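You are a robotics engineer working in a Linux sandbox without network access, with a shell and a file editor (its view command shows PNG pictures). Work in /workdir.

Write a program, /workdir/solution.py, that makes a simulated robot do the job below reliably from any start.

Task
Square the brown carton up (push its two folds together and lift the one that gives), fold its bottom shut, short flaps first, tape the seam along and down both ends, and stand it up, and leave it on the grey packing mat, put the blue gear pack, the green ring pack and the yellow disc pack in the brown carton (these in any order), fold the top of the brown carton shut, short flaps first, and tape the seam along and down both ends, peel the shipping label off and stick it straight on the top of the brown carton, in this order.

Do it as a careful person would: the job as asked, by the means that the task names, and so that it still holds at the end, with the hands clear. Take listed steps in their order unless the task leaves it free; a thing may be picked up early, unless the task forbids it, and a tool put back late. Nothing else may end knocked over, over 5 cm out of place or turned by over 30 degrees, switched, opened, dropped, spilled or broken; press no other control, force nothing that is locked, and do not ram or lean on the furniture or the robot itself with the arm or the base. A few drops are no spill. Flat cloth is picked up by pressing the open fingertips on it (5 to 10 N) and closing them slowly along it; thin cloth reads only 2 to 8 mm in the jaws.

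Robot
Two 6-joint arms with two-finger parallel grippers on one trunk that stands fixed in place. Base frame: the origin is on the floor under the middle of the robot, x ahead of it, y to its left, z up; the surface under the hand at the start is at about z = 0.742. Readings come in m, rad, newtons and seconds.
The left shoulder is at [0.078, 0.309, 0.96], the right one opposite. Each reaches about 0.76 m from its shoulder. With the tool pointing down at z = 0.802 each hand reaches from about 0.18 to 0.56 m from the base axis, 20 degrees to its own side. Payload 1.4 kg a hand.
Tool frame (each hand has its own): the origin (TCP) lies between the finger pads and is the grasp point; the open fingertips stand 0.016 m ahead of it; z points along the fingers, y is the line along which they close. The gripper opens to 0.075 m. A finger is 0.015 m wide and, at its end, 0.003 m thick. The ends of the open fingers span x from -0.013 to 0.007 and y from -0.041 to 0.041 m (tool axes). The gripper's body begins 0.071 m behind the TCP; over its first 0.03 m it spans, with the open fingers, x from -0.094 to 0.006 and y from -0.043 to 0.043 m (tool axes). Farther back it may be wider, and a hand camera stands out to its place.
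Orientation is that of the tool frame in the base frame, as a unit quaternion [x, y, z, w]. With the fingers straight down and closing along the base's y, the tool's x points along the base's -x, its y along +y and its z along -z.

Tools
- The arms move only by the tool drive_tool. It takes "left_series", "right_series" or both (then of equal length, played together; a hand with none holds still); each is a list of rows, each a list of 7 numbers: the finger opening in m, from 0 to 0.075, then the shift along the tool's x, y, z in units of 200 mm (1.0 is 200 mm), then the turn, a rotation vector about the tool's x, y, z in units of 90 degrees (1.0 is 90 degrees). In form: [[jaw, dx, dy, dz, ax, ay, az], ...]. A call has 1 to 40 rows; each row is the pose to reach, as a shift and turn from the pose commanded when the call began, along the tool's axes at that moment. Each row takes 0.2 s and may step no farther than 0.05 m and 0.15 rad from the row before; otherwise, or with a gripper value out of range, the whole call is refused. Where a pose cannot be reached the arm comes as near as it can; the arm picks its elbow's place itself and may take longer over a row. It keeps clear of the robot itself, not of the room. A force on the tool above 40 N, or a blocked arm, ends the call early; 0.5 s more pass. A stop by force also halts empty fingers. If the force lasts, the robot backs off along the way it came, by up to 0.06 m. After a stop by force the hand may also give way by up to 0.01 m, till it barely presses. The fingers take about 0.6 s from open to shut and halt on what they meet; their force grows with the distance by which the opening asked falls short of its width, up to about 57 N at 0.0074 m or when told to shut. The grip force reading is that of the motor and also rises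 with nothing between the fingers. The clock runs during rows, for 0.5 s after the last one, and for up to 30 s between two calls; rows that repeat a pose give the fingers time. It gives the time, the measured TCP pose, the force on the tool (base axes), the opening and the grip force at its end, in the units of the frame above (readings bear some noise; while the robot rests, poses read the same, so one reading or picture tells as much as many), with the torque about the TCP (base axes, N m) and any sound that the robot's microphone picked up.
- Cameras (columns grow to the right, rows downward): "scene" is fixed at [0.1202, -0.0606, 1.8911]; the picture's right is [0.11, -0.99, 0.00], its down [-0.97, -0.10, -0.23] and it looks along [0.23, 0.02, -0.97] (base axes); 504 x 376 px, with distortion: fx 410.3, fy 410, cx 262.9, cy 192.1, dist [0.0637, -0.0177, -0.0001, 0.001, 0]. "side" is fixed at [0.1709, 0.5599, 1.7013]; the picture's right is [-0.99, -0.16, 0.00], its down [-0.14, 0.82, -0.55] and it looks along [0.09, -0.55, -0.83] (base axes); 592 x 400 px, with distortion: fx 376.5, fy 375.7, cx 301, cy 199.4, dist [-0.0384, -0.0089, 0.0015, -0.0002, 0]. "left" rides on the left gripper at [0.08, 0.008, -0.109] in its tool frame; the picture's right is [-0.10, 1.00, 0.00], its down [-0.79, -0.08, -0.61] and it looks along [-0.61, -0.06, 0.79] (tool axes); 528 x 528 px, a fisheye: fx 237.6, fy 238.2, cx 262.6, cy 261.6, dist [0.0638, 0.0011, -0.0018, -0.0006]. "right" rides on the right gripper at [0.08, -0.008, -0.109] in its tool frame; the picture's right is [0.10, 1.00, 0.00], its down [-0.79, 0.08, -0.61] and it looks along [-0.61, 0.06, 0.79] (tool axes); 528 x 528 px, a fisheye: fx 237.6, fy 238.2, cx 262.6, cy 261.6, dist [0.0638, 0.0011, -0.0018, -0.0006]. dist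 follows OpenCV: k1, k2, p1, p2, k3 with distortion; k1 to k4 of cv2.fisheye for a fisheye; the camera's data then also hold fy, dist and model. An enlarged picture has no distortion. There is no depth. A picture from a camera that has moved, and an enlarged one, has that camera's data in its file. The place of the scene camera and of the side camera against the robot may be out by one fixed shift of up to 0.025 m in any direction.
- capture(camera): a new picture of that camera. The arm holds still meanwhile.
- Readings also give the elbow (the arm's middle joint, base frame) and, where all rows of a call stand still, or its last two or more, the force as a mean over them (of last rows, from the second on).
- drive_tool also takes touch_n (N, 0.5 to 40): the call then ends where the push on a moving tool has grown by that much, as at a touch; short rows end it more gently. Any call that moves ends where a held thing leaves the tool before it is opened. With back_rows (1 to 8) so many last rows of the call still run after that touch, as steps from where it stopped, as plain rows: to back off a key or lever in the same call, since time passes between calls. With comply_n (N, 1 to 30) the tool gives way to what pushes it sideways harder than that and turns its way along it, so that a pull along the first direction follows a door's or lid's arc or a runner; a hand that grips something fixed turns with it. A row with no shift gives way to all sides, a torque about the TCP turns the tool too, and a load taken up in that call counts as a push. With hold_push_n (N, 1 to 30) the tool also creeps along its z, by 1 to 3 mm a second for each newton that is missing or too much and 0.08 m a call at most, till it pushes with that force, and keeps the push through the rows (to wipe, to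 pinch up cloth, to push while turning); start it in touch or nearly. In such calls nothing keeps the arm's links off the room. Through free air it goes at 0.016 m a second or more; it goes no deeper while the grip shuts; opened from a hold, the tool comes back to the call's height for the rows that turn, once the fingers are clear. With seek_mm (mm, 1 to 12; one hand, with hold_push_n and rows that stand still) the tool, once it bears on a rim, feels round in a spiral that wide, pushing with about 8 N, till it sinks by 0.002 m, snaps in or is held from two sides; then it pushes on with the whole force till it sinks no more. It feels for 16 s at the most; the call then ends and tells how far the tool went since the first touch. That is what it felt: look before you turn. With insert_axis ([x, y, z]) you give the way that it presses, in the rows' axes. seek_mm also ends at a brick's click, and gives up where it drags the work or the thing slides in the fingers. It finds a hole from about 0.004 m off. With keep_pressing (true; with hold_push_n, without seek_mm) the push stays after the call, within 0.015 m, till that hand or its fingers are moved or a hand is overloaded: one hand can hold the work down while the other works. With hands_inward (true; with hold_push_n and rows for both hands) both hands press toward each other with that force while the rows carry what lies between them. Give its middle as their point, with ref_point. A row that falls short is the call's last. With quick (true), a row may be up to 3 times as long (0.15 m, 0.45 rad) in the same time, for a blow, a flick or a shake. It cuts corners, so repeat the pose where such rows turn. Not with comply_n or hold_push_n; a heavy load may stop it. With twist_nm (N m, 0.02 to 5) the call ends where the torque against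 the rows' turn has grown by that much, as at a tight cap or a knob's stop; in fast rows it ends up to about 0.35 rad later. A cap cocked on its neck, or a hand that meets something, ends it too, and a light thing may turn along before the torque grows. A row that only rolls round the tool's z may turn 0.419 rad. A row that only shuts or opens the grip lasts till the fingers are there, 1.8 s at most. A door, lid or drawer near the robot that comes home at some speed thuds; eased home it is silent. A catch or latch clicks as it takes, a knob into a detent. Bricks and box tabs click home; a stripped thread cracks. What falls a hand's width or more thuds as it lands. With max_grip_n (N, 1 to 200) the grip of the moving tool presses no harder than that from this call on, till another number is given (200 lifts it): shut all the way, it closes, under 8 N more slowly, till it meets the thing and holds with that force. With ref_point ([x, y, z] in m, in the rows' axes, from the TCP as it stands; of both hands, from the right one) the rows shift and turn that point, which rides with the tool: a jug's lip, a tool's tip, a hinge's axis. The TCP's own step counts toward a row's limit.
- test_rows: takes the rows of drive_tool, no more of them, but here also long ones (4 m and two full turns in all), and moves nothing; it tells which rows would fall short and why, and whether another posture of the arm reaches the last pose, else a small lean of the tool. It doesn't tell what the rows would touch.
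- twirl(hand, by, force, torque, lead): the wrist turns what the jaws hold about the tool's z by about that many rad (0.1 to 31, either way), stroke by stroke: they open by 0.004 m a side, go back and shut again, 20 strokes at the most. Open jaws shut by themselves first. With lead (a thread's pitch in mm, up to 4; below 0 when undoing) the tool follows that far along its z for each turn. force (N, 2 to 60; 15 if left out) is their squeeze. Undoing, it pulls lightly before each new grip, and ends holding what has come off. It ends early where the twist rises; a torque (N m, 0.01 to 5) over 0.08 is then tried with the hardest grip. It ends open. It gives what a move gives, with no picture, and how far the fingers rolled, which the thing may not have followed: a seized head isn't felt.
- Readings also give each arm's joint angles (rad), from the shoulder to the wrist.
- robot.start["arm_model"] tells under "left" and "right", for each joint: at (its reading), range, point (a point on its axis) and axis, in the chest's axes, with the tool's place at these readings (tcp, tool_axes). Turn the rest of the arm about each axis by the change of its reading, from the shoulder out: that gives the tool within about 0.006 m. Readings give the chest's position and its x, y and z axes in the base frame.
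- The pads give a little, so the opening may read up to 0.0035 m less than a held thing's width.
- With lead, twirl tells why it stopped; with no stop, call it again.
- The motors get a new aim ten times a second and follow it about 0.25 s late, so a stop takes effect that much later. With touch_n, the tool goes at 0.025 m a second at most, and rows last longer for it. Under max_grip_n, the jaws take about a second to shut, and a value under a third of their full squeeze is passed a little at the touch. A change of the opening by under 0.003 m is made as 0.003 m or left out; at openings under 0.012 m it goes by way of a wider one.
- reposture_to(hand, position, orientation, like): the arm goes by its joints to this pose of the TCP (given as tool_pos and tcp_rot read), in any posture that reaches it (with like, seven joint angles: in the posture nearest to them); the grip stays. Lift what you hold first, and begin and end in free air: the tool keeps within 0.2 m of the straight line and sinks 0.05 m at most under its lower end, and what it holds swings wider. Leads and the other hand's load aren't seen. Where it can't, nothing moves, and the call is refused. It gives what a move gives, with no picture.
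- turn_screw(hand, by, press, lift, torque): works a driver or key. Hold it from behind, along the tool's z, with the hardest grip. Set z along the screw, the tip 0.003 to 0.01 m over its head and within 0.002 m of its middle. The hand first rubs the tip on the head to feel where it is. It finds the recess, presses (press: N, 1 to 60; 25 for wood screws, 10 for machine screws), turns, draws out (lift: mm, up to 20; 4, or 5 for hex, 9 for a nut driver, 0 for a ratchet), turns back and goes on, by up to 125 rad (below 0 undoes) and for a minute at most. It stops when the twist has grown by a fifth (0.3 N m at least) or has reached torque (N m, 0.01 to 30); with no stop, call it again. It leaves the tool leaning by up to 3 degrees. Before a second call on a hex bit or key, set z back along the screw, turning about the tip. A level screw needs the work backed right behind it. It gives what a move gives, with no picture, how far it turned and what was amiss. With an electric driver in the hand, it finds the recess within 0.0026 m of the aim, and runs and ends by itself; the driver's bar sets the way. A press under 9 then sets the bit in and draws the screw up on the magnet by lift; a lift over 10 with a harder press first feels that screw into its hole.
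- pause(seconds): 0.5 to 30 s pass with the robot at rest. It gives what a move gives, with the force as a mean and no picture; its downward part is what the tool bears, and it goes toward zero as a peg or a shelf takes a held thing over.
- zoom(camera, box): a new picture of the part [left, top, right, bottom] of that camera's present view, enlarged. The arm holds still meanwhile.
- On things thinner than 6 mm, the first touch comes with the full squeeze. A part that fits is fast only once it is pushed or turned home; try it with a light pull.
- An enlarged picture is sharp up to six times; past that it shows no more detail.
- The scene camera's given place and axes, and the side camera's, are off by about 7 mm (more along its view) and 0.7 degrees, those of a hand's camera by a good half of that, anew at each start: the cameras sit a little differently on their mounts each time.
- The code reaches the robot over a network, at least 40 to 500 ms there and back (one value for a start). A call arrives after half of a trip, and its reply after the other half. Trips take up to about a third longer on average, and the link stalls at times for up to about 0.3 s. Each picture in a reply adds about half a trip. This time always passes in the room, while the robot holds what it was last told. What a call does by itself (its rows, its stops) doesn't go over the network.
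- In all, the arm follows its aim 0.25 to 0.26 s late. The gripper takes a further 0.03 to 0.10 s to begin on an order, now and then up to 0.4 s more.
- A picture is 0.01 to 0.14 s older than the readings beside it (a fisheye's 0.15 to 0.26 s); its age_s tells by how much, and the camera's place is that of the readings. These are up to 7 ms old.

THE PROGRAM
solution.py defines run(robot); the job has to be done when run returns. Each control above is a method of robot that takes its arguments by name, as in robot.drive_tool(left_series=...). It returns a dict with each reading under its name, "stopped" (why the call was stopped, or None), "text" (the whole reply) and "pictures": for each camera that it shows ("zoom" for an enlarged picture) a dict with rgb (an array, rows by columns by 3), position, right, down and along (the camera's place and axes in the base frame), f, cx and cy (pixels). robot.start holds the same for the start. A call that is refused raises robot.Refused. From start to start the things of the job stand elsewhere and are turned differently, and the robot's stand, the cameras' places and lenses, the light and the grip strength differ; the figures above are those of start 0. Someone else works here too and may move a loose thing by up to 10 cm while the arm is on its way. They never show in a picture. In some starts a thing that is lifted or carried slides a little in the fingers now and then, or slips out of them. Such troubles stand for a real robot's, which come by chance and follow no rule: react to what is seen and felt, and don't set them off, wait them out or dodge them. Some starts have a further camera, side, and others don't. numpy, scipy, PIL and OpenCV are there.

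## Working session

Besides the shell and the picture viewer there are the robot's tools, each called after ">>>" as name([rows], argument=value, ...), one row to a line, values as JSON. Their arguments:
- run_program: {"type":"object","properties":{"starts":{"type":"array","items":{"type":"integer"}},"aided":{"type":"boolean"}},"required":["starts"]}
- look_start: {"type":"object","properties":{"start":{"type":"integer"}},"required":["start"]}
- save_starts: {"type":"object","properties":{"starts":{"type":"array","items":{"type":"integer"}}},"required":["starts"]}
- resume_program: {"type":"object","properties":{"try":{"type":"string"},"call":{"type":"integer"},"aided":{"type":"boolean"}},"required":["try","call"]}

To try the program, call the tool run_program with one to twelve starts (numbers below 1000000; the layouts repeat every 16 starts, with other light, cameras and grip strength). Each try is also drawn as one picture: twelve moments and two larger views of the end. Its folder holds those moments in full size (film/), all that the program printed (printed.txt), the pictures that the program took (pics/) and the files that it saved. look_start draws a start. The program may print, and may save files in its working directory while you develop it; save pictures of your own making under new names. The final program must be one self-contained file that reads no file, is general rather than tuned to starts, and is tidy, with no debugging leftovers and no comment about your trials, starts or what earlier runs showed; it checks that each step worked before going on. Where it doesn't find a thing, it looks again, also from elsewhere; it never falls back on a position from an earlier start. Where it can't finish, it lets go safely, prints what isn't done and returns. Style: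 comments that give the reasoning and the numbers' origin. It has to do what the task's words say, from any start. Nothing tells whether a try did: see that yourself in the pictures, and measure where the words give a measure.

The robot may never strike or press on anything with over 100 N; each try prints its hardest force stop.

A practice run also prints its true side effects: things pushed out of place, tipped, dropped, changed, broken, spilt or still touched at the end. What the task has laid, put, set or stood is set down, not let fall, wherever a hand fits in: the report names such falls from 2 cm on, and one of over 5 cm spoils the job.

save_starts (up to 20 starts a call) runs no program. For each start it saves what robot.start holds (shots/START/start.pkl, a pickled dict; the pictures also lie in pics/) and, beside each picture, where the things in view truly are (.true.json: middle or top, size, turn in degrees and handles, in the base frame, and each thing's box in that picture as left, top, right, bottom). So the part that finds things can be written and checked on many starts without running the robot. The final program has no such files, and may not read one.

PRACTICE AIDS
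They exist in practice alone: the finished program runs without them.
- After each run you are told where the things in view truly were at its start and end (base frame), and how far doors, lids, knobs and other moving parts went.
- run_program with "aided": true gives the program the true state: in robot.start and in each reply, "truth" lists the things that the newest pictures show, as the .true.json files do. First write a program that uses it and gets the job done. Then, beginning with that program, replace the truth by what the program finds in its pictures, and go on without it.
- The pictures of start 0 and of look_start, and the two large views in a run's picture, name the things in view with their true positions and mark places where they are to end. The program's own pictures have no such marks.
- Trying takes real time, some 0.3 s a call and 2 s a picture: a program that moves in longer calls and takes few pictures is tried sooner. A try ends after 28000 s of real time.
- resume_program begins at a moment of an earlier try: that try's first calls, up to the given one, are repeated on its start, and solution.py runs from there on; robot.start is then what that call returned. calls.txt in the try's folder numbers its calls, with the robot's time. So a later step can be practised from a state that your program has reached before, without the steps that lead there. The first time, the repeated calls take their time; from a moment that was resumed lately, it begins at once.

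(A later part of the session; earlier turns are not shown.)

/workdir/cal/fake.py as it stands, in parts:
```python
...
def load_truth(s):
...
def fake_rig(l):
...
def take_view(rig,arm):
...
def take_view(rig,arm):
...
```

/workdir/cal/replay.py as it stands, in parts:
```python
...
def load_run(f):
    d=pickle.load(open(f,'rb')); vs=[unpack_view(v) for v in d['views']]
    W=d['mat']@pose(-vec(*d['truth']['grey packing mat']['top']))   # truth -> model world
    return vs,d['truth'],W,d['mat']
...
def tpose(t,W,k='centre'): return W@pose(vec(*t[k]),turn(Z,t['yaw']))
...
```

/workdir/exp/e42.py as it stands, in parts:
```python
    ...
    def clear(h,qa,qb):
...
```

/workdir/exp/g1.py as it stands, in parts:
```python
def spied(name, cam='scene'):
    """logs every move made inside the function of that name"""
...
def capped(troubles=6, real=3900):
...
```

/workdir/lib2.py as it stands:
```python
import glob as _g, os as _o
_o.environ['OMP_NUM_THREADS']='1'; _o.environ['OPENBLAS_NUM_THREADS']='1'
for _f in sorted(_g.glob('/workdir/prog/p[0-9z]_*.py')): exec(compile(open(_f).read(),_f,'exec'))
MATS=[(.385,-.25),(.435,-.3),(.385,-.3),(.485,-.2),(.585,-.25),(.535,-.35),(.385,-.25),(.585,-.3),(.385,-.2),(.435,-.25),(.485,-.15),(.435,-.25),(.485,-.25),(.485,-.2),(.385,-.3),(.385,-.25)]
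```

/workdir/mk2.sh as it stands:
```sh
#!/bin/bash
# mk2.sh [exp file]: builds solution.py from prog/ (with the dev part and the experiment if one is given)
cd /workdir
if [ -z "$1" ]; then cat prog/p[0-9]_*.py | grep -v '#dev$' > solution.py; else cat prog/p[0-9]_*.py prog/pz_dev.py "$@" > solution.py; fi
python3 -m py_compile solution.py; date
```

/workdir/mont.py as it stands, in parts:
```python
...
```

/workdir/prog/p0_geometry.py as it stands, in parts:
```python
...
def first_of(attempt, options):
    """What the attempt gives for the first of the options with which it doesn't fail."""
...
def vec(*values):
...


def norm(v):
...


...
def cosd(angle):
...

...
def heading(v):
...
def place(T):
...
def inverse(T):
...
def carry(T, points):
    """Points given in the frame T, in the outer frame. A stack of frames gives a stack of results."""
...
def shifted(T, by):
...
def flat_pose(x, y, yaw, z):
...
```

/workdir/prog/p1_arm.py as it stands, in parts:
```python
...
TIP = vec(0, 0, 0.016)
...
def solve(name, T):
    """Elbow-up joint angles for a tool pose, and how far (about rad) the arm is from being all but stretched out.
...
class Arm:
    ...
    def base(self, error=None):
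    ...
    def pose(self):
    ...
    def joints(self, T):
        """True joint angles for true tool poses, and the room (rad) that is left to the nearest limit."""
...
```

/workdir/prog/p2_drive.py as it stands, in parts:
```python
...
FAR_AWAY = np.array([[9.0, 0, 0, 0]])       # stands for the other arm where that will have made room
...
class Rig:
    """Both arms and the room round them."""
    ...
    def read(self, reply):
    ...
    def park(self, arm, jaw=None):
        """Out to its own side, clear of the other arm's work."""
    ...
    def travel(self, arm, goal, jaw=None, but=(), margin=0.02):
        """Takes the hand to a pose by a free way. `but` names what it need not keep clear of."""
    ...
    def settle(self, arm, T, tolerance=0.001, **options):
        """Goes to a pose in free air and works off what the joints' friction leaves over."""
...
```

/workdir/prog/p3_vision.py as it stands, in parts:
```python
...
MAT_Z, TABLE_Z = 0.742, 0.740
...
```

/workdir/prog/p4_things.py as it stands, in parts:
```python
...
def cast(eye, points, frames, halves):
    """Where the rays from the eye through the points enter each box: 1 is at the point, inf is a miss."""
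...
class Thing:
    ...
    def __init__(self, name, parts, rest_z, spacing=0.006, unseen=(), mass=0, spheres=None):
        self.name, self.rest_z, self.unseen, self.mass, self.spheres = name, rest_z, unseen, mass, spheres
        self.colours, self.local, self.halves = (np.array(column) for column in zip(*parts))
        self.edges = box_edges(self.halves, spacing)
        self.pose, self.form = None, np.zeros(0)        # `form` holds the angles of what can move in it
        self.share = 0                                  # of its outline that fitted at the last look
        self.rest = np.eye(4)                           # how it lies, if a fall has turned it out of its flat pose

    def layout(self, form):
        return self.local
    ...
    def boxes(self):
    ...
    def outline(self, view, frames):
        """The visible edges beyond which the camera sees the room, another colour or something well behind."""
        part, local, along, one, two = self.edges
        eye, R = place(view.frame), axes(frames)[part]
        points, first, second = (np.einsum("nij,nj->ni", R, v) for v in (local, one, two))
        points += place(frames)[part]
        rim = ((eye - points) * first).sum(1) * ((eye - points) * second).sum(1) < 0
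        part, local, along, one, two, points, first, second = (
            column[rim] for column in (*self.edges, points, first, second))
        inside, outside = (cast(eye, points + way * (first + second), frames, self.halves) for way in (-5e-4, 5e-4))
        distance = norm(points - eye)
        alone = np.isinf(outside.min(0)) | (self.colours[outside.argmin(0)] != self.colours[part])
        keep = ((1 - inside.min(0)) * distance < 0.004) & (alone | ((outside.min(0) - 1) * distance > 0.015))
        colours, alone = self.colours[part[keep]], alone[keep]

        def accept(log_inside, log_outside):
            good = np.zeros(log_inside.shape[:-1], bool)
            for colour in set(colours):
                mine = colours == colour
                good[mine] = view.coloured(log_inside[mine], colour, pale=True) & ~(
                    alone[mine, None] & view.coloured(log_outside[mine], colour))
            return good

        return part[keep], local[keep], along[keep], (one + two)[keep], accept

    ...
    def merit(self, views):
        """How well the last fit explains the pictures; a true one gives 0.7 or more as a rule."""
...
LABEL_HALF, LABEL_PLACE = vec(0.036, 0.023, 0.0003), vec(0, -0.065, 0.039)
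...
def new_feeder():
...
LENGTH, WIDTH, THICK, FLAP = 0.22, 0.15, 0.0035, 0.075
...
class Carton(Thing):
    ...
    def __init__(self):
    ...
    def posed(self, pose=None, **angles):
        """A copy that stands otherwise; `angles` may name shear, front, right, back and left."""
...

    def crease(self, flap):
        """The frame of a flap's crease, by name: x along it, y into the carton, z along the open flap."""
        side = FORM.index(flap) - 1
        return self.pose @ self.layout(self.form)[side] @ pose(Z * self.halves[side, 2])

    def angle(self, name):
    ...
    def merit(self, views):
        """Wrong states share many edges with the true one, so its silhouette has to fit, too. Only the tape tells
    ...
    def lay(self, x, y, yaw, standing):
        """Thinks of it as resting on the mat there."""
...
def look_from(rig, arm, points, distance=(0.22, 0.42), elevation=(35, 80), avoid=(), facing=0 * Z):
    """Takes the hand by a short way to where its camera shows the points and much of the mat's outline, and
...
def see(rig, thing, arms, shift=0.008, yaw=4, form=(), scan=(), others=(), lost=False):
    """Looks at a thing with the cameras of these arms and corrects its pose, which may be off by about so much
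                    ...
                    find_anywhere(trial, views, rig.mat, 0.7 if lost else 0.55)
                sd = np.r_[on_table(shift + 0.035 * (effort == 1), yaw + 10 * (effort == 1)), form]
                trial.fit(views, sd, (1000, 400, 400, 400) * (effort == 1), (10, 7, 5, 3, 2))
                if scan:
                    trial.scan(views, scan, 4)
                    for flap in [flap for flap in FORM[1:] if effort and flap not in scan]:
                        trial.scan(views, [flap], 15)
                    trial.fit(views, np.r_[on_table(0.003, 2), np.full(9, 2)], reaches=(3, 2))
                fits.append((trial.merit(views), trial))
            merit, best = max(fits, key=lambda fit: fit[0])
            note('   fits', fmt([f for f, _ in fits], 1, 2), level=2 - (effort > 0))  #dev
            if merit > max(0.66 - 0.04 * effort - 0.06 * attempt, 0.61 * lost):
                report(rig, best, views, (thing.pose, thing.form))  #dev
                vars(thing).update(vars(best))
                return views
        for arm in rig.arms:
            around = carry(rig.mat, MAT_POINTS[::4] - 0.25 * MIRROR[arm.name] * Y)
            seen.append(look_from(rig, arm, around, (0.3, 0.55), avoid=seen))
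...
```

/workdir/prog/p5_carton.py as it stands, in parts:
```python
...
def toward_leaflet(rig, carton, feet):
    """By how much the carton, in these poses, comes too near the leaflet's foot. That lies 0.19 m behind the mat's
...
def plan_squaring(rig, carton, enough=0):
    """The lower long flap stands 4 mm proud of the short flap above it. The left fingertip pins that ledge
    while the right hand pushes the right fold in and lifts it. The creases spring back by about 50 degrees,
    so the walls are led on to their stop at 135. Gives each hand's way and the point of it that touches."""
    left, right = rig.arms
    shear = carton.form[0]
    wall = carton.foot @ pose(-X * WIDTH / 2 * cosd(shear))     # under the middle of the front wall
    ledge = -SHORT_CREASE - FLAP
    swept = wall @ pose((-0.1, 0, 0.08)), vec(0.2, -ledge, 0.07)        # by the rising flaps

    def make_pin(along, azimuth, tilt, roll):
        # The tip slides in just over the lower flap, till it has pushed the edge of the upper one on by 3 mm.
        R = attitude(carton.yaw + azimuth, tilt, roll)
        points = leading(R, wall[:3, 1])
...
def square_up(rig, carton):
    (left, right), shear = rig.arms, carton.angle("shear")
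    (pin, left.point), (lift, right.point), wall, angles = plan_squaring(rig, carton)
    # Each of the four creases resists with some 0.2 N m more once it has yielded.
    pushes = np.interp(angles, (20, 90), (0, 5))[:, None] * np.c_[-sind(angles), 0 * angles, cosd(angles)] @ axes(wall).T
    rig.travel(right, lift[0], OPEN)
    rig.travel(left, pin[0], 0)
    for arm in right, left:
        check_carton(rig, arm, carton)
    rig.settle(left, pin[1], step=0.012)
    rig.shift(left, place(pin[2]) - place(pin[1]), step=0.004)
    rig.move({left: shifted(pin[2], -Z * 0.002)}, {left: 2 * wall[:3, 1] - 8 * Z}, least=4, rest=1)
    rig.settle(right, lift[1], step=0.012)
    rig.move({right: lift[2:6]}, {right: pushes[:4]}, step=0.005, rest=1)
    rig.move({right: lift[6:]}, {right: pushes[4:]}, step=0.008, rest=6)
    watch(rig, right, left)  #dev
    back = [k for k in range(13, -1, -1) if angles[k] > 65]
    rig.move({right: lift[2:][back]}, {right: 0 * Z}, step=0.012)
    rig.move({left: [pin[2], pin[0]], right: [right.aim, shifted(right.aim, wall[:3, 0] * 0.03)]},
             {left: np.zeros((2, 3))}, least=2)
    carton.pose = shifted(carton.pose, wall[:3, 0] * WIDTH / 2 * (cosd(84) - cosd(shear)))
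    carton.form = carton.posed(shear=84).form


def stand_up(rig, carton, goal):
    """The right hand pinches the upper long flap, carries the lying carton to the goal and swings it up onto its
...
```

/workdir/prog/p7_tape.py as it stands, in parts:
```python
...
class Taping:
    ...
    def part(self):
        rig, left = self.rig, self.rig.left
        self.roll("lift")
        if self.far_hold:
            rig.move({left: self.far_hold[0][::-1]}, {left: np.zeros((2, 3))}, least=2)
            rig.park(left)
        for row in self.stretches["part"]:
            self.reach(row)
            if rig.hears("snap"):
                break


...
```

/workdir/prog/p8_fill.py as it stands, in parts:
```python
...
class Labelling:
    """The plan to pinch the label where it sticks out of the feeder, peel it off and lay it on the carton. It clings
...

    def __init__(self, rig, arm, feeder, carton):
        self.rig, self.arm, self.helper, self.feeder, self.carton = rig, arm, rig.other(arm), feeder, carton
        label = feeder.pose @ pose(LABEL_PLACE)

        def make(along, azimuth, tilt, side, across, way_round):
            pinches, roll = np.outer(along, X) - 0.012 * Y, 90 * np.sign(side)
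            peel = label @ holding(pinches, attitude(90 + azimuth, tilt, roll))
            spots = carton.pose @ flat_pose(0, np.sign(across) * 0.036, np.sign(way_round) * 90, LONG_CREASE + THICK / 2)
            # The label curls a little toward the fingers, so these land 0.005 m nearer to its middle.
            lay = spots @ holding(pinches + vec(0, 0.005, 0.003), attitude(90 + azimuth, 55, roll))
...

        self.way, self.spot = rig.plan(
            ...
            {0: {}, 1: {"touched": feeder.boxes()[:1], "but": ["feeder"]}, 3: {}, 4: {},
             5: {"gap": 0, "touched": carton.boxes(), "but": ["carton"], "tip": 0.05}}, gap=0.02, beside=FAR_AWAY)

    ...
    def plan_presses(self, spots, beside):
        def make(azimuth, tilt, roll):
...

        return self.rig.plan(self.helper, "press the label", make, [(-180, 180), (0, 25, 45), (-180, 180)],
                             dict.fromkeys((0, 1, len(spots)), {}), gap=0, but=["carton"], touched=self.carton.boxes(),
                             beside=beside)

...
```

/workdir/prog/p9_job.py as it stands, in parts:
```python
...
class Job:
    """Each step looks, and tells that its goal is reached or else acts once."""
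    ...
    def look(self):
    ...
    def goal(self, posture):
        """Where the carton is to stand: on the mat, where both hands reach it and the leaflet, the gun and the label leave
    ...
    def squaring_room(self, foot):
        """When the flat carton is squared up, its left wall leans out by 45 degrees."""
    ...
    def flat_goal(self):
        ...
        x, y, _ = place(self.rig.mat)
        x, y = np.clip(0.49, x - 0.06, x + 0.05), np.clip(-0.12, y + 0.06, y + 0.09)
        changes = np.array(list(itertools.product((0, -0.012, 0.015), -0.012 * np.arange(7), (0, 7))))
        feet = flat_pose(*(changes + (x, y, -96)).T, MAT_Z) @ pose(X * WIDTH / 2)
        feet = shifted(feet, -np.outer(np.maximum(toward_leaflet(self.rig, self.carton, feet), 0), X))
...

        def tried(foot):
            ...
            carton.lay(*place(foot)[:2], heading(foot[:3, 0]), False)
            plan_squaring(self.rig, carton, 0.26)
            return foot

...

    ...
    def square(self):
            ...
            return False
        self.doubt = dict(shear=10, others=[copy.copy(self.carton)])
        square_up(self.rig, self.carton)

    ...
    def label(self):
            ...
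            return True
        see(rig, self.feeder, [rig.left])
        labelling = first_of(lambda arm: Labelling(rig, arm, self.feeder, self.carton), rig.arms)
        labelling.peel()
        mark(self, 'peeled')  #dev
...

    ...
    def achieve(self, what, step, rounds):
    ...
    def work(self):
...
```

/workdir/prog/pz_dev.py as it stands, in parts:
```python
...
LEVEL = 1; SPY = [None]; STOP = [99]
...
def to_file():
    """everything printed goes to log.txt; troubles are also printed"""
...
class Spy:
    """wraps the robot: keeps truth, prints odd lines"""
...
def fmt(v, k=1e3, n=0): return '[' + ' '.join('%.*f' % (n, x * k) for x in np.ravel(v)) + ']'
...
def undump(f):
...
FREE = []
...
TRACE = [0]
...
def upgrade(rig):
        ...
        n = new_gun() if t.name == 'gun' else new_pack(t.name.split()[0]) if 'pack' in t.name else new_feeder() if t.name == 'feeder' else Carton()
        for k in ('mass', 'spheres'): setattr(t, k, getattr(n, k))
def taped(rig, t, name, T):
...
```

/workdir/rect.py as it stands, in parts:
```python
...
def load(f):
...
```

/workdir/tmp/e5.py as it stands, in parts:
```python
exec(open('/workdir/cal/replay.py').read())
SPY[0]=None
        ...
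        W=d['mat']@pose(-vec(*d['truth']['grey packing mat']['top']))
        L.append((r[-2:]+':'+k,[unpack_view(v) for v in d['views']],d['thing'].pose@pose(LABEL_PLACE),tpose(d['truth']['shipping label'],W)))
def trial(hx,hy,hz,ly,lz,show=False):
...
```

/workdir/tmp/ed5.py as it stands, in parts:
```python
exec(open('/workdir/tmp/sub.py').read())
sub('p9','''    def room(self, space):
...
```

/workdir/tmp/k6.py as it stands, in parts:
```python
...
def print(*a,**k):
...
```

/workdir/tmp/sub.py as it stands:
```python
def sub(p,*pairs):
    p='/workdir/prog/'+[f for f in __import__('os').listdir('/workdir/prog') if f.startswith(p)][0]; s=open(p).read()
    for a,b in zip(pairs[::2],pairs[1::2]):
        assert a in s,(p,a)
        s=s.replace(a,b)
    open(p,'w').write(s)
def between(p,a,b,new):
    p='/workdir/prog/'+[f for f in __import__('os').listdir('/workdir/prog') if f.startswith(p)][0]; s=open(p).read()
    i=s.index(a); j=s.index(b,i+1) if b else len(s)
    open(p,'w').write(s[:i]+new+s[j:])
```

```bash
cd /workdir && cat > tmp/e7.py <<'E'
exec(open('/workdir/cal/replay.py').read()); LEVEL=3
class S: fake=1
SPY[0]=S
def st(arm,T): return fmt(solve(arm.name,inverse(arm.base())@T)[1]/10+.005)
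job,_=undump('/workdir/runs/107_start82/state_68.pkl'); rig=job.rig
pin,lift,wall,_=plan_squaring(rig,job.carton); print('82 pin stretch',st(rig.left,pin[0]),fmt(np.degrees(rig.left.joints(pin[0])[0]),1))
job,_=undump('/workdir/runs/107_start88/state_46.pkl'); rig=job.rig
pin,lift,wall,_=plan_squaring(rig,job.carton); print('88 pin stretch',st(rig.left,pin[0]),st(rig.right,lift[0]))
for s in (80,81,84,85,87,89,90,92,94,95):
    f=sorted(glob.glob('/workdir/runs/107_start%d/state_*.pkl'%s),key=lambda f:int(f.split('_')[-1][:-4]))
    k=[l for l in open('/workdir/runs/107_start%d/log.txt'%s) if l.startswith('== tape the top')][0].split()[6][:-1]
    job,T=undump('/workdir/runs/107_start%d/state_%s.pkl'%(s,k)); rig=job.rig
    fe=new_feeder(); W=rig.mat@pose(-vec(*T['grey packing mat']['top'])); fe.pose=tpose(T['shipping label'],W)@pose(-LABEL_PLACE); rig.things[rig.things.index(job.feeder)]=fe
    print(s,k,fmt(place(job.carton.pose)),fmt(place(fe.pose)),'%.0f'%heading(fe.pose[:3,0]))
    for arm in rig.arms:
        try: L=Labelling(rig,arm,fe,job.carton); print('     stretch',st(arm,L.way))
        except Mishap as e: pass
E
python3 tmp/e7.py
```

```text
   plan l pin the carton 0.24 [-14 71 35 -77] 1:crossbar#69=5 2:T0#12=1
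   plan r lift the fold 0.53 [-39 110 39] 1:gun8#55=8
82 pin stretch [15 15 10] [78 72 41 44 116 -29 78 75 41 41 116 -30 76 78 36 43 115 -31]
   plan l pin the carton 0.30 [-4 78 35 -75] 1:crossbar#69=6 2:T0#17=2
   plan r lift the fold 0.50 [-31 110 46] 1:gun6#38=7 16:arm25#51
88 pin stretch [123 124 119] [302 306 323 324 325 325 326 326 327 328 329 330 330 331 331 332 333]
80 687 [434 -164 796] [557 101 776] -121
   plan l peel the label 0.96 [6 -5 64 0 1 -1]
     stretch [303 271 282 293 29 35]
   plan r peel the label 0.91 [0 29 63 181 1 -1]
     stretch [52 41 38 29 64 72]
81 738 [429 -213 795] [595 9 776] -90
   plan l peel the label 0.94 [13 -15 58 1 -130 -189]
     stretch [234 202 209 218 24 30]
   plan r peel the label 1.00 [-0 35 57 0 0 -0]
     stretch [228 195 202 209 105 113]
84 930 [507 -166 795] [746 96 776] -77
   plan l peel the label 0.56 [0 -4 62 1 -207 -1] 4:reach
     stretch [138 109 117 128 16 22]
   plan r peel the label 0.79 [1 -9 67 -0 -131 61] 5:T4#53=12
     stretch [91 60 71 87 91 99]
85 836 [451 -263 796] [695 -40 776] -90
   plan l peel the label 0.78 [-2 -3 64 1 -130 -146] 0:j6+ 1:carton3#75=16 3:j6+
     stretch [145 115 124 135 23 29]
   plan r peel the label 0.93 [2 15 61 1 -37 -0]
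     stretch [162 129 137 149 118 127]
87 837 [506 -216 795] [811 14 776] -86
   plan l peel the label 0.76 [-2 4 63 1 -1 -1] 0:j6+ 3:j6+ 5:T4#24=12
     stretch [52 24 33 46 28 33]
   plan r peel the label 0.78 [7 -7 63 -1 -162 1] 5:T4#52=12
     stretch [60 29 39 54 44 52]
89 727 [436 -170 796] [587 54 776] -90
   plan l peel the label 0.98 [2 -2 66 221 0 -1]
     stretch [277 245 256 268 29 35]
   plan r peel the label 0.89 [-9 27 53 1 1 -1] 5:T4#64=17
     stretch [165 138 142 144 34 42]
90 685 [437 -165 795] [722 69 776] -103
   plan l peel the label 0.94 [0 0 60 120 90 -1]
     stretch [176 141 151 165 42 48]
   plan r peel the label 0.92 [-4 27 61 1 269 -1]
     stretch [54 24 30 36 36 44]
92 750 [431 -167 796] [720 -11 776] -93
   plan l peel the label 0.93 [6 84 56 52 278 -287]
     stretch [110 81 89 100 34 40]
   plan r peel the label 0.93 [-5 43 52 1 -1 -290]
     stretch [117 88 94 102 131 141]
94 674 [436 -222 796] [587 -3 776] -61
   plan l peel the label -0.46 [3 -3 65 -0 254 -11] 1:carton3#52=-7 3:reach
   plan r peel the label 0.95 [8 -61 58 1 298 0]
     stretch [45 49 55 63 318 332]
95 611 [429 -172 796] [640 3 776] -66
   plan l peel the label 0.20 [5 -25 62 188 -1 -1] 0:j6+ 1:carton6#75=4 3:j6+ 4:reach
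     stretch [160 134 138 140 9 16]
   plan r peel the label 0.88 [10 -54 62 0 -110 0] 5:T4#14=9
     stretch [26 23 31 42 357 374]
```

```bash
cd /workdir && python3 - <<'E'
exec(open('/workdir/cal/fake.py').read()); LEVEL=0
for l in range(16):
    T=load_truth(l); t=T['shipping label']; print(l,MATS[l],'label',t['centre'][:2],t['yaw'],[ (k,v.get('centre') or v.get('top'),v.get('size'),v.get('yaw')) for k,v in T.items() if 'leaf' in k or 'card' in k.split() or 'instr' in k])
print(list(T))
E
python3 mont.py tmp/a.png 3 1 shots/{2,14,15,0,6,8}/pics/000_scene.png; python3 tmp/s15.py 2 -96,-103,-110 0.42,0.435,0.45 -0.235,-0.25,-0.265
```

```text
0 (0.385, -0.25) label [0.505, 0.128] -121.0 []
1 (0.435, -0.3) label [0.531, 0.01] -90.0 []
2 (0.385, -0.3) label [0.552, -0.006] -116.0 []
3 (0.485, -0.2) label [0.665, 0.059] -75.0 []
4 (0.585, -0.25) label [0.686, 0.073] -78.0 []
5 (0.535, -0.35) label [0.631, -0.04] -90.0 []
6 (0.385, -0.25) label [0.55, 0.064] -101.0 []
7 (0.585, -0.3) label [0.747, 0.015] -85.0 []
8 (0.385, -0.2) label [0.481, 0.11] -90.0 []
9 (0.435, -0.25) label [0.531, 0.06] -90.0 []
10 (0.485, -0.15) label [0.655, 0.084] -103.0 []
11 (0.435, -0.25) label [0.531, 0.06] -90.0 []
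12 (0.485, -0.25) label [0.657, -0.007] -94.0 []
13 (0.485, -0.2) label [0.577, 0.144] -62.0 []
14 (0.385, -0.3) label [0.527, -0.027] -61.0 []
15 (0.385, -0.25) label [0.585, -0.022] -65.0 []
['grey packing mat', 'blue gear pack', 'brown carton inside', 'green ring pack', 'yellow disc pack', 'shipping label', 'brown carton front bottom flap', 'brown carton back bottom flap', 'brown carton left bottom flap', 'brown carton back wall', 'brown carton left wall', 'brown carton right bottom flap', 'brown carton right wall', 'brown carton front top flap', 'brown carton back top flap', 'brown carton left top flap']
-96.0 0.42   -5 l  0 0.23 0.69/1.00 |    4 l  0 0.24 0.55/1.00 |    9 l  0 0.27 0.58/1.00 |
-96.0 0.435   -9 l  0 0.42 0.46/1.00 |   -0 l  0 0.37 0.43/1.00 |    9 l  0 0.30 0.33/1.00 |
-96.0 0.45  -13 l  5 0.51 -0.04/1.00 |   -4 l  5 0.53 -0.23/1.00 |    4 l  5 0.54 -0.76/1.00 |
-103.0 0.42    0 l  0 0.31 0.92/1.00 |    9 l  0 0.32 0.95/0.98 |    9 l  0 0.33 1.00/1.00 |
-103.0 0.435   -4 l  0 0.44 1.00/1.00 |    5 l  0 0.41 1.00/1.00 |    9 l  0 0.43 1.00/1.00 |
-103.0 0.45   -8 l  0 0.62 1.00/1.00 |    0 l  0 0.61 1.00/1.00 |    9 l  0 0.64 1.00/1.00 |
-110.0 0.42    8 l  0 0.52 0.92/1.00 |    9 l  0 0.54 1.00/0.99 |    9 l  0 0.51 1.00/0.96 |
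-110.0 0.435    4 l  0 0.61 1.00/1.00 |    9 l  0 0.66 1.00/1.00 |    9 l  0 0.66 1.00/0.99 |
-110.0 0.45   -1 l  0 0.82 1.00/1.00 |    9 l  0 0.74 1.00/1.00 |    9 l  0 0.81 1.00/1.00 |
```

View /workdir/tmp/a.png

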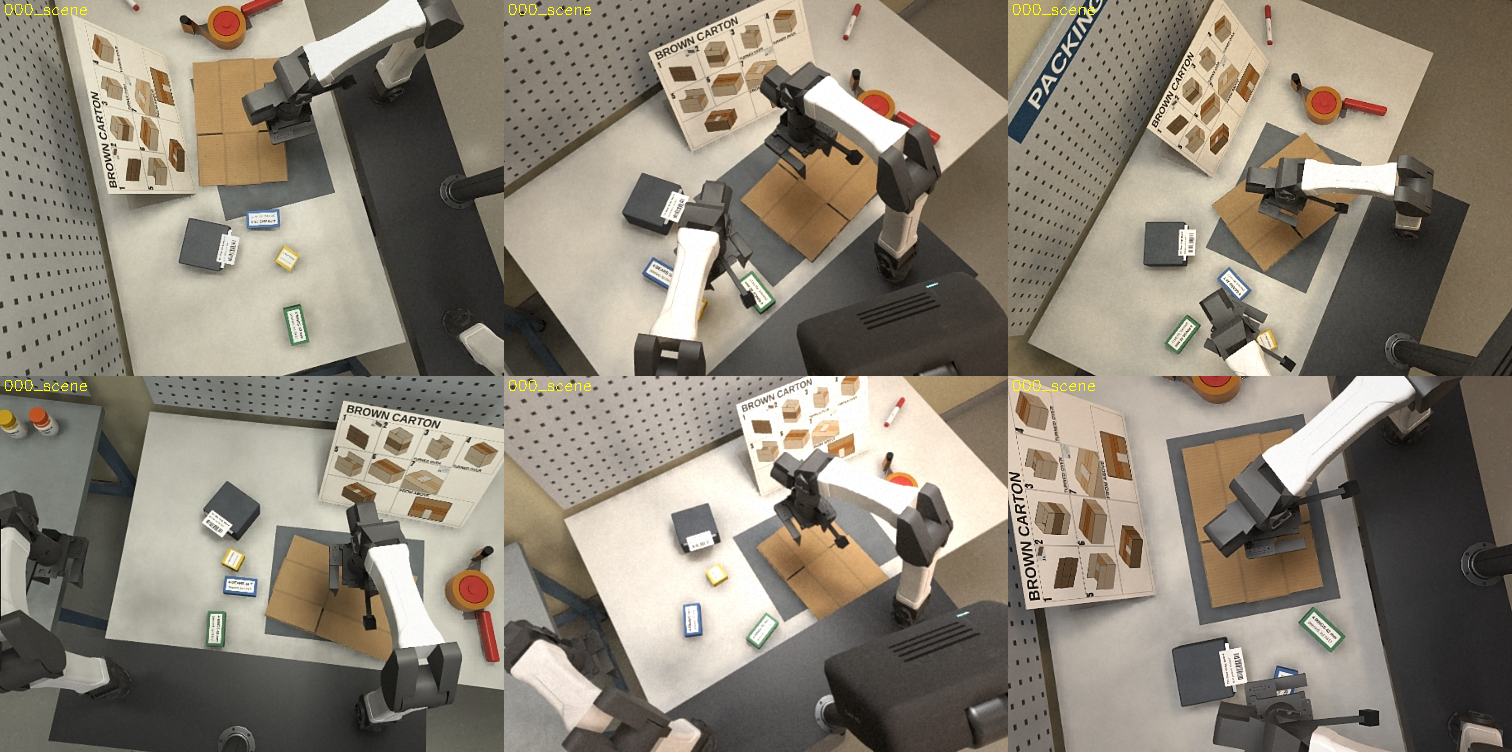

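```bash
cd /workdir && cat > tmp/s16.py <<'E'
exec(open('/workdir/cal/fake.py').read()); LEVEL=0
for l in map(int,sys.argv[2:]):
  o=[]
  for yaw in map(float,sys.argv[1].split(',')):
    rig=fake_rig(l); job=Job(rig.robot); job.rig=rig; job.carton,job.gun,job.feeder=rig.things[:3]; job.packs=rig.things[3:]; job.achieve('room',job.make_room,6)
    x, y, _ = place(rig.mat); x, y = np.clip(0.49, x - 0.06, x + 0.06), np.clip(-0.12, y + 0.06, y + 0.09)
    feet=flat_pose(x,y-.006*np.arange(14),yaw,MAT_Z)@pose(X*WIDTH/2); feet = shifted(feet, -np.outer(np.maximum(toward_leaflet(rig, job.carton, feet), 0), X))
    foot=max(feet,key=lambda f:job.squaring_room(f)+.15*f[1,3]); c=job.carton; c.lay(*place(foot)[:2],yaw,False); FREE.clear(); e=''
    try: square_up(rig,c); stand_up(rig,c,job.goal('bottom up'))
    except Mishap as m: e=str(m)[-20:]
    o.append('%s r%.0f %s%s |'%(fmt(place(foot@pose(-X*WIDTH/2))[:2]),job.squaring_room(foot)*1e3,fmt([f for f,_ in FREE],1,2),e))
  print(l,*o,flush=True)
E
(python3 tmp/s16.py -96,-102,-107,-112 0 2 6 8 1 3 4 5 > tmp/o1.txt &  python3 tmp/s16.py -96,-102,-107,-112 14 15 7 9 10 12 13 > tmp/o2.txt; wait; cat tmp/o1.txt tmp/o2.txt)
```

```text
0 [445 -166] r9 [0.50 0.56 0.79] | [445 -160] r9 [0.55 1.00 0.92] | [445 -160] r9 [0.64 1.00 0.94] | [445 -160] r9 [0.79 1.00 0.92] |
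2 [445 -270] r9 [0.49 -0.39]oom to lift the fold | [445 -264] r9 [0.55 1.00 0.55] | [445 -258] r9 [0.64 1.00 0.77] | [445 -246] r9 [0.79 1.00 0.99] |
6 [445 -184] r9 [0.52 0.20 0.71] | [445 -172] r9 [0.53 1.00 0.80] | [445 -166] r9 [0.62 1.00 1.00] | [445 -166] r9 [0.74 1.00 0.97] |
8 [445 -138] r9 [0.52 0.22 0.94] | [445 -138] r9 [0.53 1.00 1.00] | [445 -138] r9 [0.62 1.00 0.97] | [445 -138] r9 [0.74 1.00 0.97] |
1 [490 -240] r9 [1.00 0.62 0.56] | [490 -240] r9 [1.00 1.00 0.62] | [490 -234] r8 [1.00 1.00 1.00] | [490 -240] r9 [1.00 1.00 0.95] |
3 [490 -120] r9 [1.00 1.00 0.92] | [490 -150] r9 [1.00 1.00 0.92] | [490 -138] r9 [1.00 1.00 0.92] | [490 -126] r9 [1.00 1.00 0.92] |
4 [525 -160] r9 [1.00 1.00 0.96] | [525 -160] r9 [1.00 1.00 0.96] | [525 -160] r9 [1.00 1.00 0.98] | [525 -160] r9 [1.00 1.00 0.98] |
5 [490 -260] r9 [1.00 1.00 0.54] | [490 -266] r9 [1.00 1.00 0.65] | [490 -260] r9 [1.00 1.00 0.89] | [490 -260] r9 [1.00 1.00 0.90] |
14 [445 -258] r9 [0.47 -0.49]oom to lift the fold | [445 -252] r9 [0.53 1.00 0.67] | [445 -252] r9 [0.62 1.00 0.80] | [445 -252] r9 [0.74 1.00 0.81] |
15 [445 -238] r3 [0.51 -1.03]oom to lift the fold | [445 -238] r9 [0.53 0.31 0.64] | [445 -226] r8 [0.62 1.00 0.93] | [445 -220] r9 [0.74 1.00 0.95] |
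7 [525 -210] r9 [1.00 1.00 0.78] | [525 -210] r9 [1.00 1.00 0.96] | [525 -210] r9 [1.00 1.00 0.96] | [525 -210] r9 [1.00 1.00 1.00] |
9 [490 -190] r9 [1.00 0.62 0.75] | [490 -190] r9 [1.00 1.00 0.97] | [490 -184] r8 [1.00 1.00 0.92] | [490 -190] r9 [1.00 1.00 0.92] |
10 [490 -132] r9 [1.00 0.10 0.97] | [490 -114] r6 [1.00 1.00 0.92] | [490 -132] r9 [1.00 1.00 0.92] | [490 -120] r9 [1.00 1.00 0.92] |
12 [490 -160] r1 [1.00 1.00 0.99] | [490 -214] r9 [1.00 1.00 0.77] | [490 -214] r8 [1.00 1.00 0.95] | [490 -208] r9 [1.00 1.00 0.98] |
13 [490 -120] r9 [1.00 1.00 0.92] | [490 -120] r9 [1.00 1.00 0.92] | [490 -120] r9 [1.00 1.00 0.92] | [490 -120] r9 [1.00 1.00 0.92] |
```

```bash
cd /workdir && python3 - <<'E'
exec(open('/workdir/tmp/sub.py').read())
sub('p4','''        self.rest = np.eye(4)                           # how it lies, if a fall has turned it out of its flat pose
''','''        self.rest = np.eye(4)                           # how it lies, if a fall has turned it out of its flat pose
        self.screens = []                               # boxes that may hide a part of it from the cameras
''','''        colours, alone = self.colours[part[keep]], alone[keep]
''','''        if self.screens:
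            keep &= cast(eye, points, *map(np.array, zip(*self.screens))).min(0) > 1
        colours, alone = self.colours[part[keep]], alone[keep]
''','''    def crease(self, flap):''','''    def sheared(self, angle):
        """A copy that lies on the same front wall, with another angle between its walls."""
        return self.posed(shifted(self.pose, self.pose[:3, 0] * WIDTH / 2 * (cosd(angle) - cosd(self.form[0]))), shear=angle)

    def crease(self, flap):''','''                fits.append((trial.merit(views), trial))
''','''                far = not lost and norm(place(trial.pose) - place(thing.pose)) > 0.3    # likely something else
                fits.append((trial.merit(views) - 0.25 * far, trial))
''')
sub('p5','''    (left, right), shear = rig.arms, carton.angle("shear")
    (pin, left.point)''','''    left, right = rig.arms
    (pin, left.point)''','''    rig.settle(right, lift[1], step=0.012)
''','''    rig.settle(right, lift[1], step=0.012)
    vars(carton).update(vars(carton.sheared(84)))
''','''             {left: np.zeros((2, 3))}, least=2)
    carton.pose = shifted(carton.pose, wall[:3, 0] * WIDTH / 2 * (cosd(84) - cosd(shear)))
    carton.form = carton.posed(shear=84).form
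''','''             {left: np.zeros((2, 3))}, least=2)
''')
sub('p9','others=[copy.copy(self.carton)])\n        square_up','others=[self.carton.sheared(angle) for angle in (shear, 30, 55)])\n        square_up',
'''        x, y = np.clip(0.49, x - 0.06, x + 0.05), np.clip(-0.12, y + 0.06, y + 0.09)
        changes = np.array(list(itertools.product((0, -0.012, 0.015), -0.012 * np.arange(7), (0, 7))))
        feet = flat_pose(*(changes + (x, y, -96)).T, MAT_Z) @ pose(X * WIDTH / 2)''','''        x, y = np.clip(0.49, x - 0.06, x + 0.06), np.clip(-0.12, y + 0.06, y + 0.09)
        changes = np.array(list(itertools.product((0, -0.012), -0.012 * np.arange(7), (0, 5))))
        feet = flat_pose(*(changes + (x, y, -108)).T, MAT_Z) @ pose(X * WIDTH / 2)''','plan_squaring(self.rig, carton, 0.26)','plan_squaring(self.rig, carton, 0.45)',
'''        see(rig, self.feeder, [rig.left])
        labelling = first_of(lambda arm: Labelling(rig, arm, self.feeder, self.carton), rig.arms)
''','''        self.feeder.screens = self.carton.boxes()[:4] + self.carton.boxes()[4:8]
        see(rig, self.feeder, [rig.left])
        labelling = first_of(lambda option: Labelling(rig, self.feeder, self.carton, *option),
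                             list(itertools.product((0.6, 0.1), rig.arms)))
''','self.carton.boxes()[:4] + self.carton.boxes()[4:8]','self.carton.boxes()')
sub('p8','def __init__(self, rig, arm, feeder, carton):','def __init__(self, rig, feeder, carton, enough, arm):','"tip": 0.05}}, gap=0.02, beside=FAR_AWAY)','"tip": 0.05}}, enough, gap=0.02, beside=FAR_AWAY)')
sub('pz',"        for k in ('mass', 'spheres'): setattr(t, k, getattr(n, k))","        for k in ('mass', 'spheres', 'screens'): setattr(t, k, getattr(n, k))")
E
cat > exp/h1.py <<'E'
import json
def run(robot):
    global LEVEL; LEVEL=1; TRACE[:]=[0]; to_file(); capped(3,900)
    spy = Spy(robot); job=Job(spy); me=np.array(robot.start['pictures']['scene']['position'])
    peel=any(norm(me-json.load(open('/workdir/runs/107_start%d/pics/000_scene.json'%s))['position'])<2e-3 for s in (90,94,95))
    try:
        if not peel:
            STOP[0]=5; spied('square_up',None); job.work(); job.look()
        else:
            STOP[0]=1; job.work(); rig=job.rig; c=copy.copy(job.carton); c.form=np.r_[90.,np.full(8,90)]; g=job.goal('upright'); c.lay(*place(g)[:2],-85.5,True); c.name='carton'
            rig.things.append(c); rig.park(rig.right); see(rig,job.feeder,[rig.left]); spied('Labelling.peel',None)
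            L=first_of(lambda option: Labelling(rig, job.feeder, c, *option), list(itertools.product((0.6, 0.1), rig.arms)))
            old=Rig.send
            def send(s,*a):
                old(s,*a); print('       F',fmt(L.arm.force,1),'gap %.4f'%L.arm.gap)
            Rig.send=send; L.peel(); Rig.send=old
            rig.travel(L.arm,L.way[4]); take_view(rig,L.arm); look_from(rig,L.helper,carry(L.arm.pose,TIP+.04*np.vstack([np.eye(3),-np.eye(3)])),(.15,.25)); print('END',spy.truth['shipping label'],fmt(place(L.arm.pose)))
    except Exception:
        import traceback; print('END', traceback.format_exc()[-600:])
    print('END real %.0f cpu %.0f'%(_time.time()-SPY[0].t0,_time.process_time()))
E
./mk2.sh exp/h1.py; head -c 300 runs/107_start90/pics/000_scene.json; (python3 tmp/k6.py 0 2 4 0 1 2 3 4 5 6 7 > tmp/o1.txt & python3 tmp/k6.py 0 2 4 8 9 10 11 12 13 14 15 > tmp/o2.txt; wait; cat tmp/o1.txt tmp/o2.txt | cut -c1-200)
```

```text
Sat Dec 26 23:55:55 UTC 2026
{"position": [0.1825, 0.206, 1.8507], "right": [-0.6955, -0.7186, 0.0], "down": [-0.654, 0.633, -0.4142], "along": [0.2977, -0.2881, -0.9102], "f": 460.3, "cx": 262.9, "cy": 192.1, "fy": 460.0, "dist": [0.0637, -0.0177, -0.0001, 0.001, 0], "model": "radial", "age_s": 0.032}0 [440 -165 867] 1:[1.00] 3:[0.67 1.00 0.73 1.00] 4:[0.66 0.99] 5:[0.91] 3s
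1 [440 -175 867] 1:[] 3:[1.00 1.00 -1.92 0.34 1.00] 4:[1.00 1.00] 5:[0.76] 2s
2 [440 -175 867] 1:[1.00] 3:[0.56 1.00 1.00 -0.23 1.00 1.00] 4:[0.55 1.00] 5:[0.73] 5s
3 [440 -165 867] 1:[] 3:[1.00 1.00 -3.01 -2.65 -2.72 0.97 1.00] 4:[1.00 1.00] 5:[0.94] 2s
4 [445 -165 867] 1:[1.00] 3:[1.00 1.00 -4.70 -1.39 -7.47 -0.04 -8.44 -3.88 -1.62 -7.49 0.30 1.00 -0.77 0.63 1.00] 4:[1.00 1.00] 5:[1.00] 3s
5 [440 -210 867] 1:[-3.65 0.81] 3:[1.00 1.00 0.47 1.00] 4:[1.00 1.00] 5:[0.80] 4s
6 [440 -165 867] 1:[] 3:[0.67 1.00 1.00 1.00 -0.26 0.45 1.00] 4:[0.63 1.00] 5:[0.94] 4s
7 [445 -165 867] 1:[1.00] 3:[1.00 1.00 -1.04 0.67 0.79] 4:[1.00 1.00] 5:[0.93] 2s
8 [440 -165 867] 1:[] 3:[0.56 0.97 0.65 1.00] 4:[0.59 0.91] 5:[1.00] 4s
9 [440 -165 867] 1:[] 3:[1.00 1.00 -1.75 -0.08 -3.38 0.80 1.00] 4:[1.00 1.00] 5:[1.00] 2s
10 [440 -165 867] 1:[] 3:[0.92 1.00 1.00 -0.44 1.00 0.98] 4:[0.98 1.00] 5:[0.92] 3s
11 [440 -165 867] 1:[1.00] 3:[0.99 1.00 -0.80 1.00 1.00] 4:[1.00 1.00] 5:[0.91] 3s
12 [440 -165 867] 1:[1.00] 3:[1.00 1.00 0.66 0.61] 4:[1.00 1.00] 5:[1.00] 3s
13 [440 -165 867] 1:[] 3:[1.00 1.00 1.00 1.00 0.54 1.00] 4:[1.00 1.00] 5:[0.93] 3s
14 [440 -215 867] 1:[] 3:[0.56 1.00 0.59 -0.86 0.54 0.93] 4:[0.54 1.00] 5:[0.78] 4s
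15 [440 -165 867] 1:[] 3:[0.56 1.00 1.00 0.96] 4:[0.54 0.99] 5:[0.94] 4s
```

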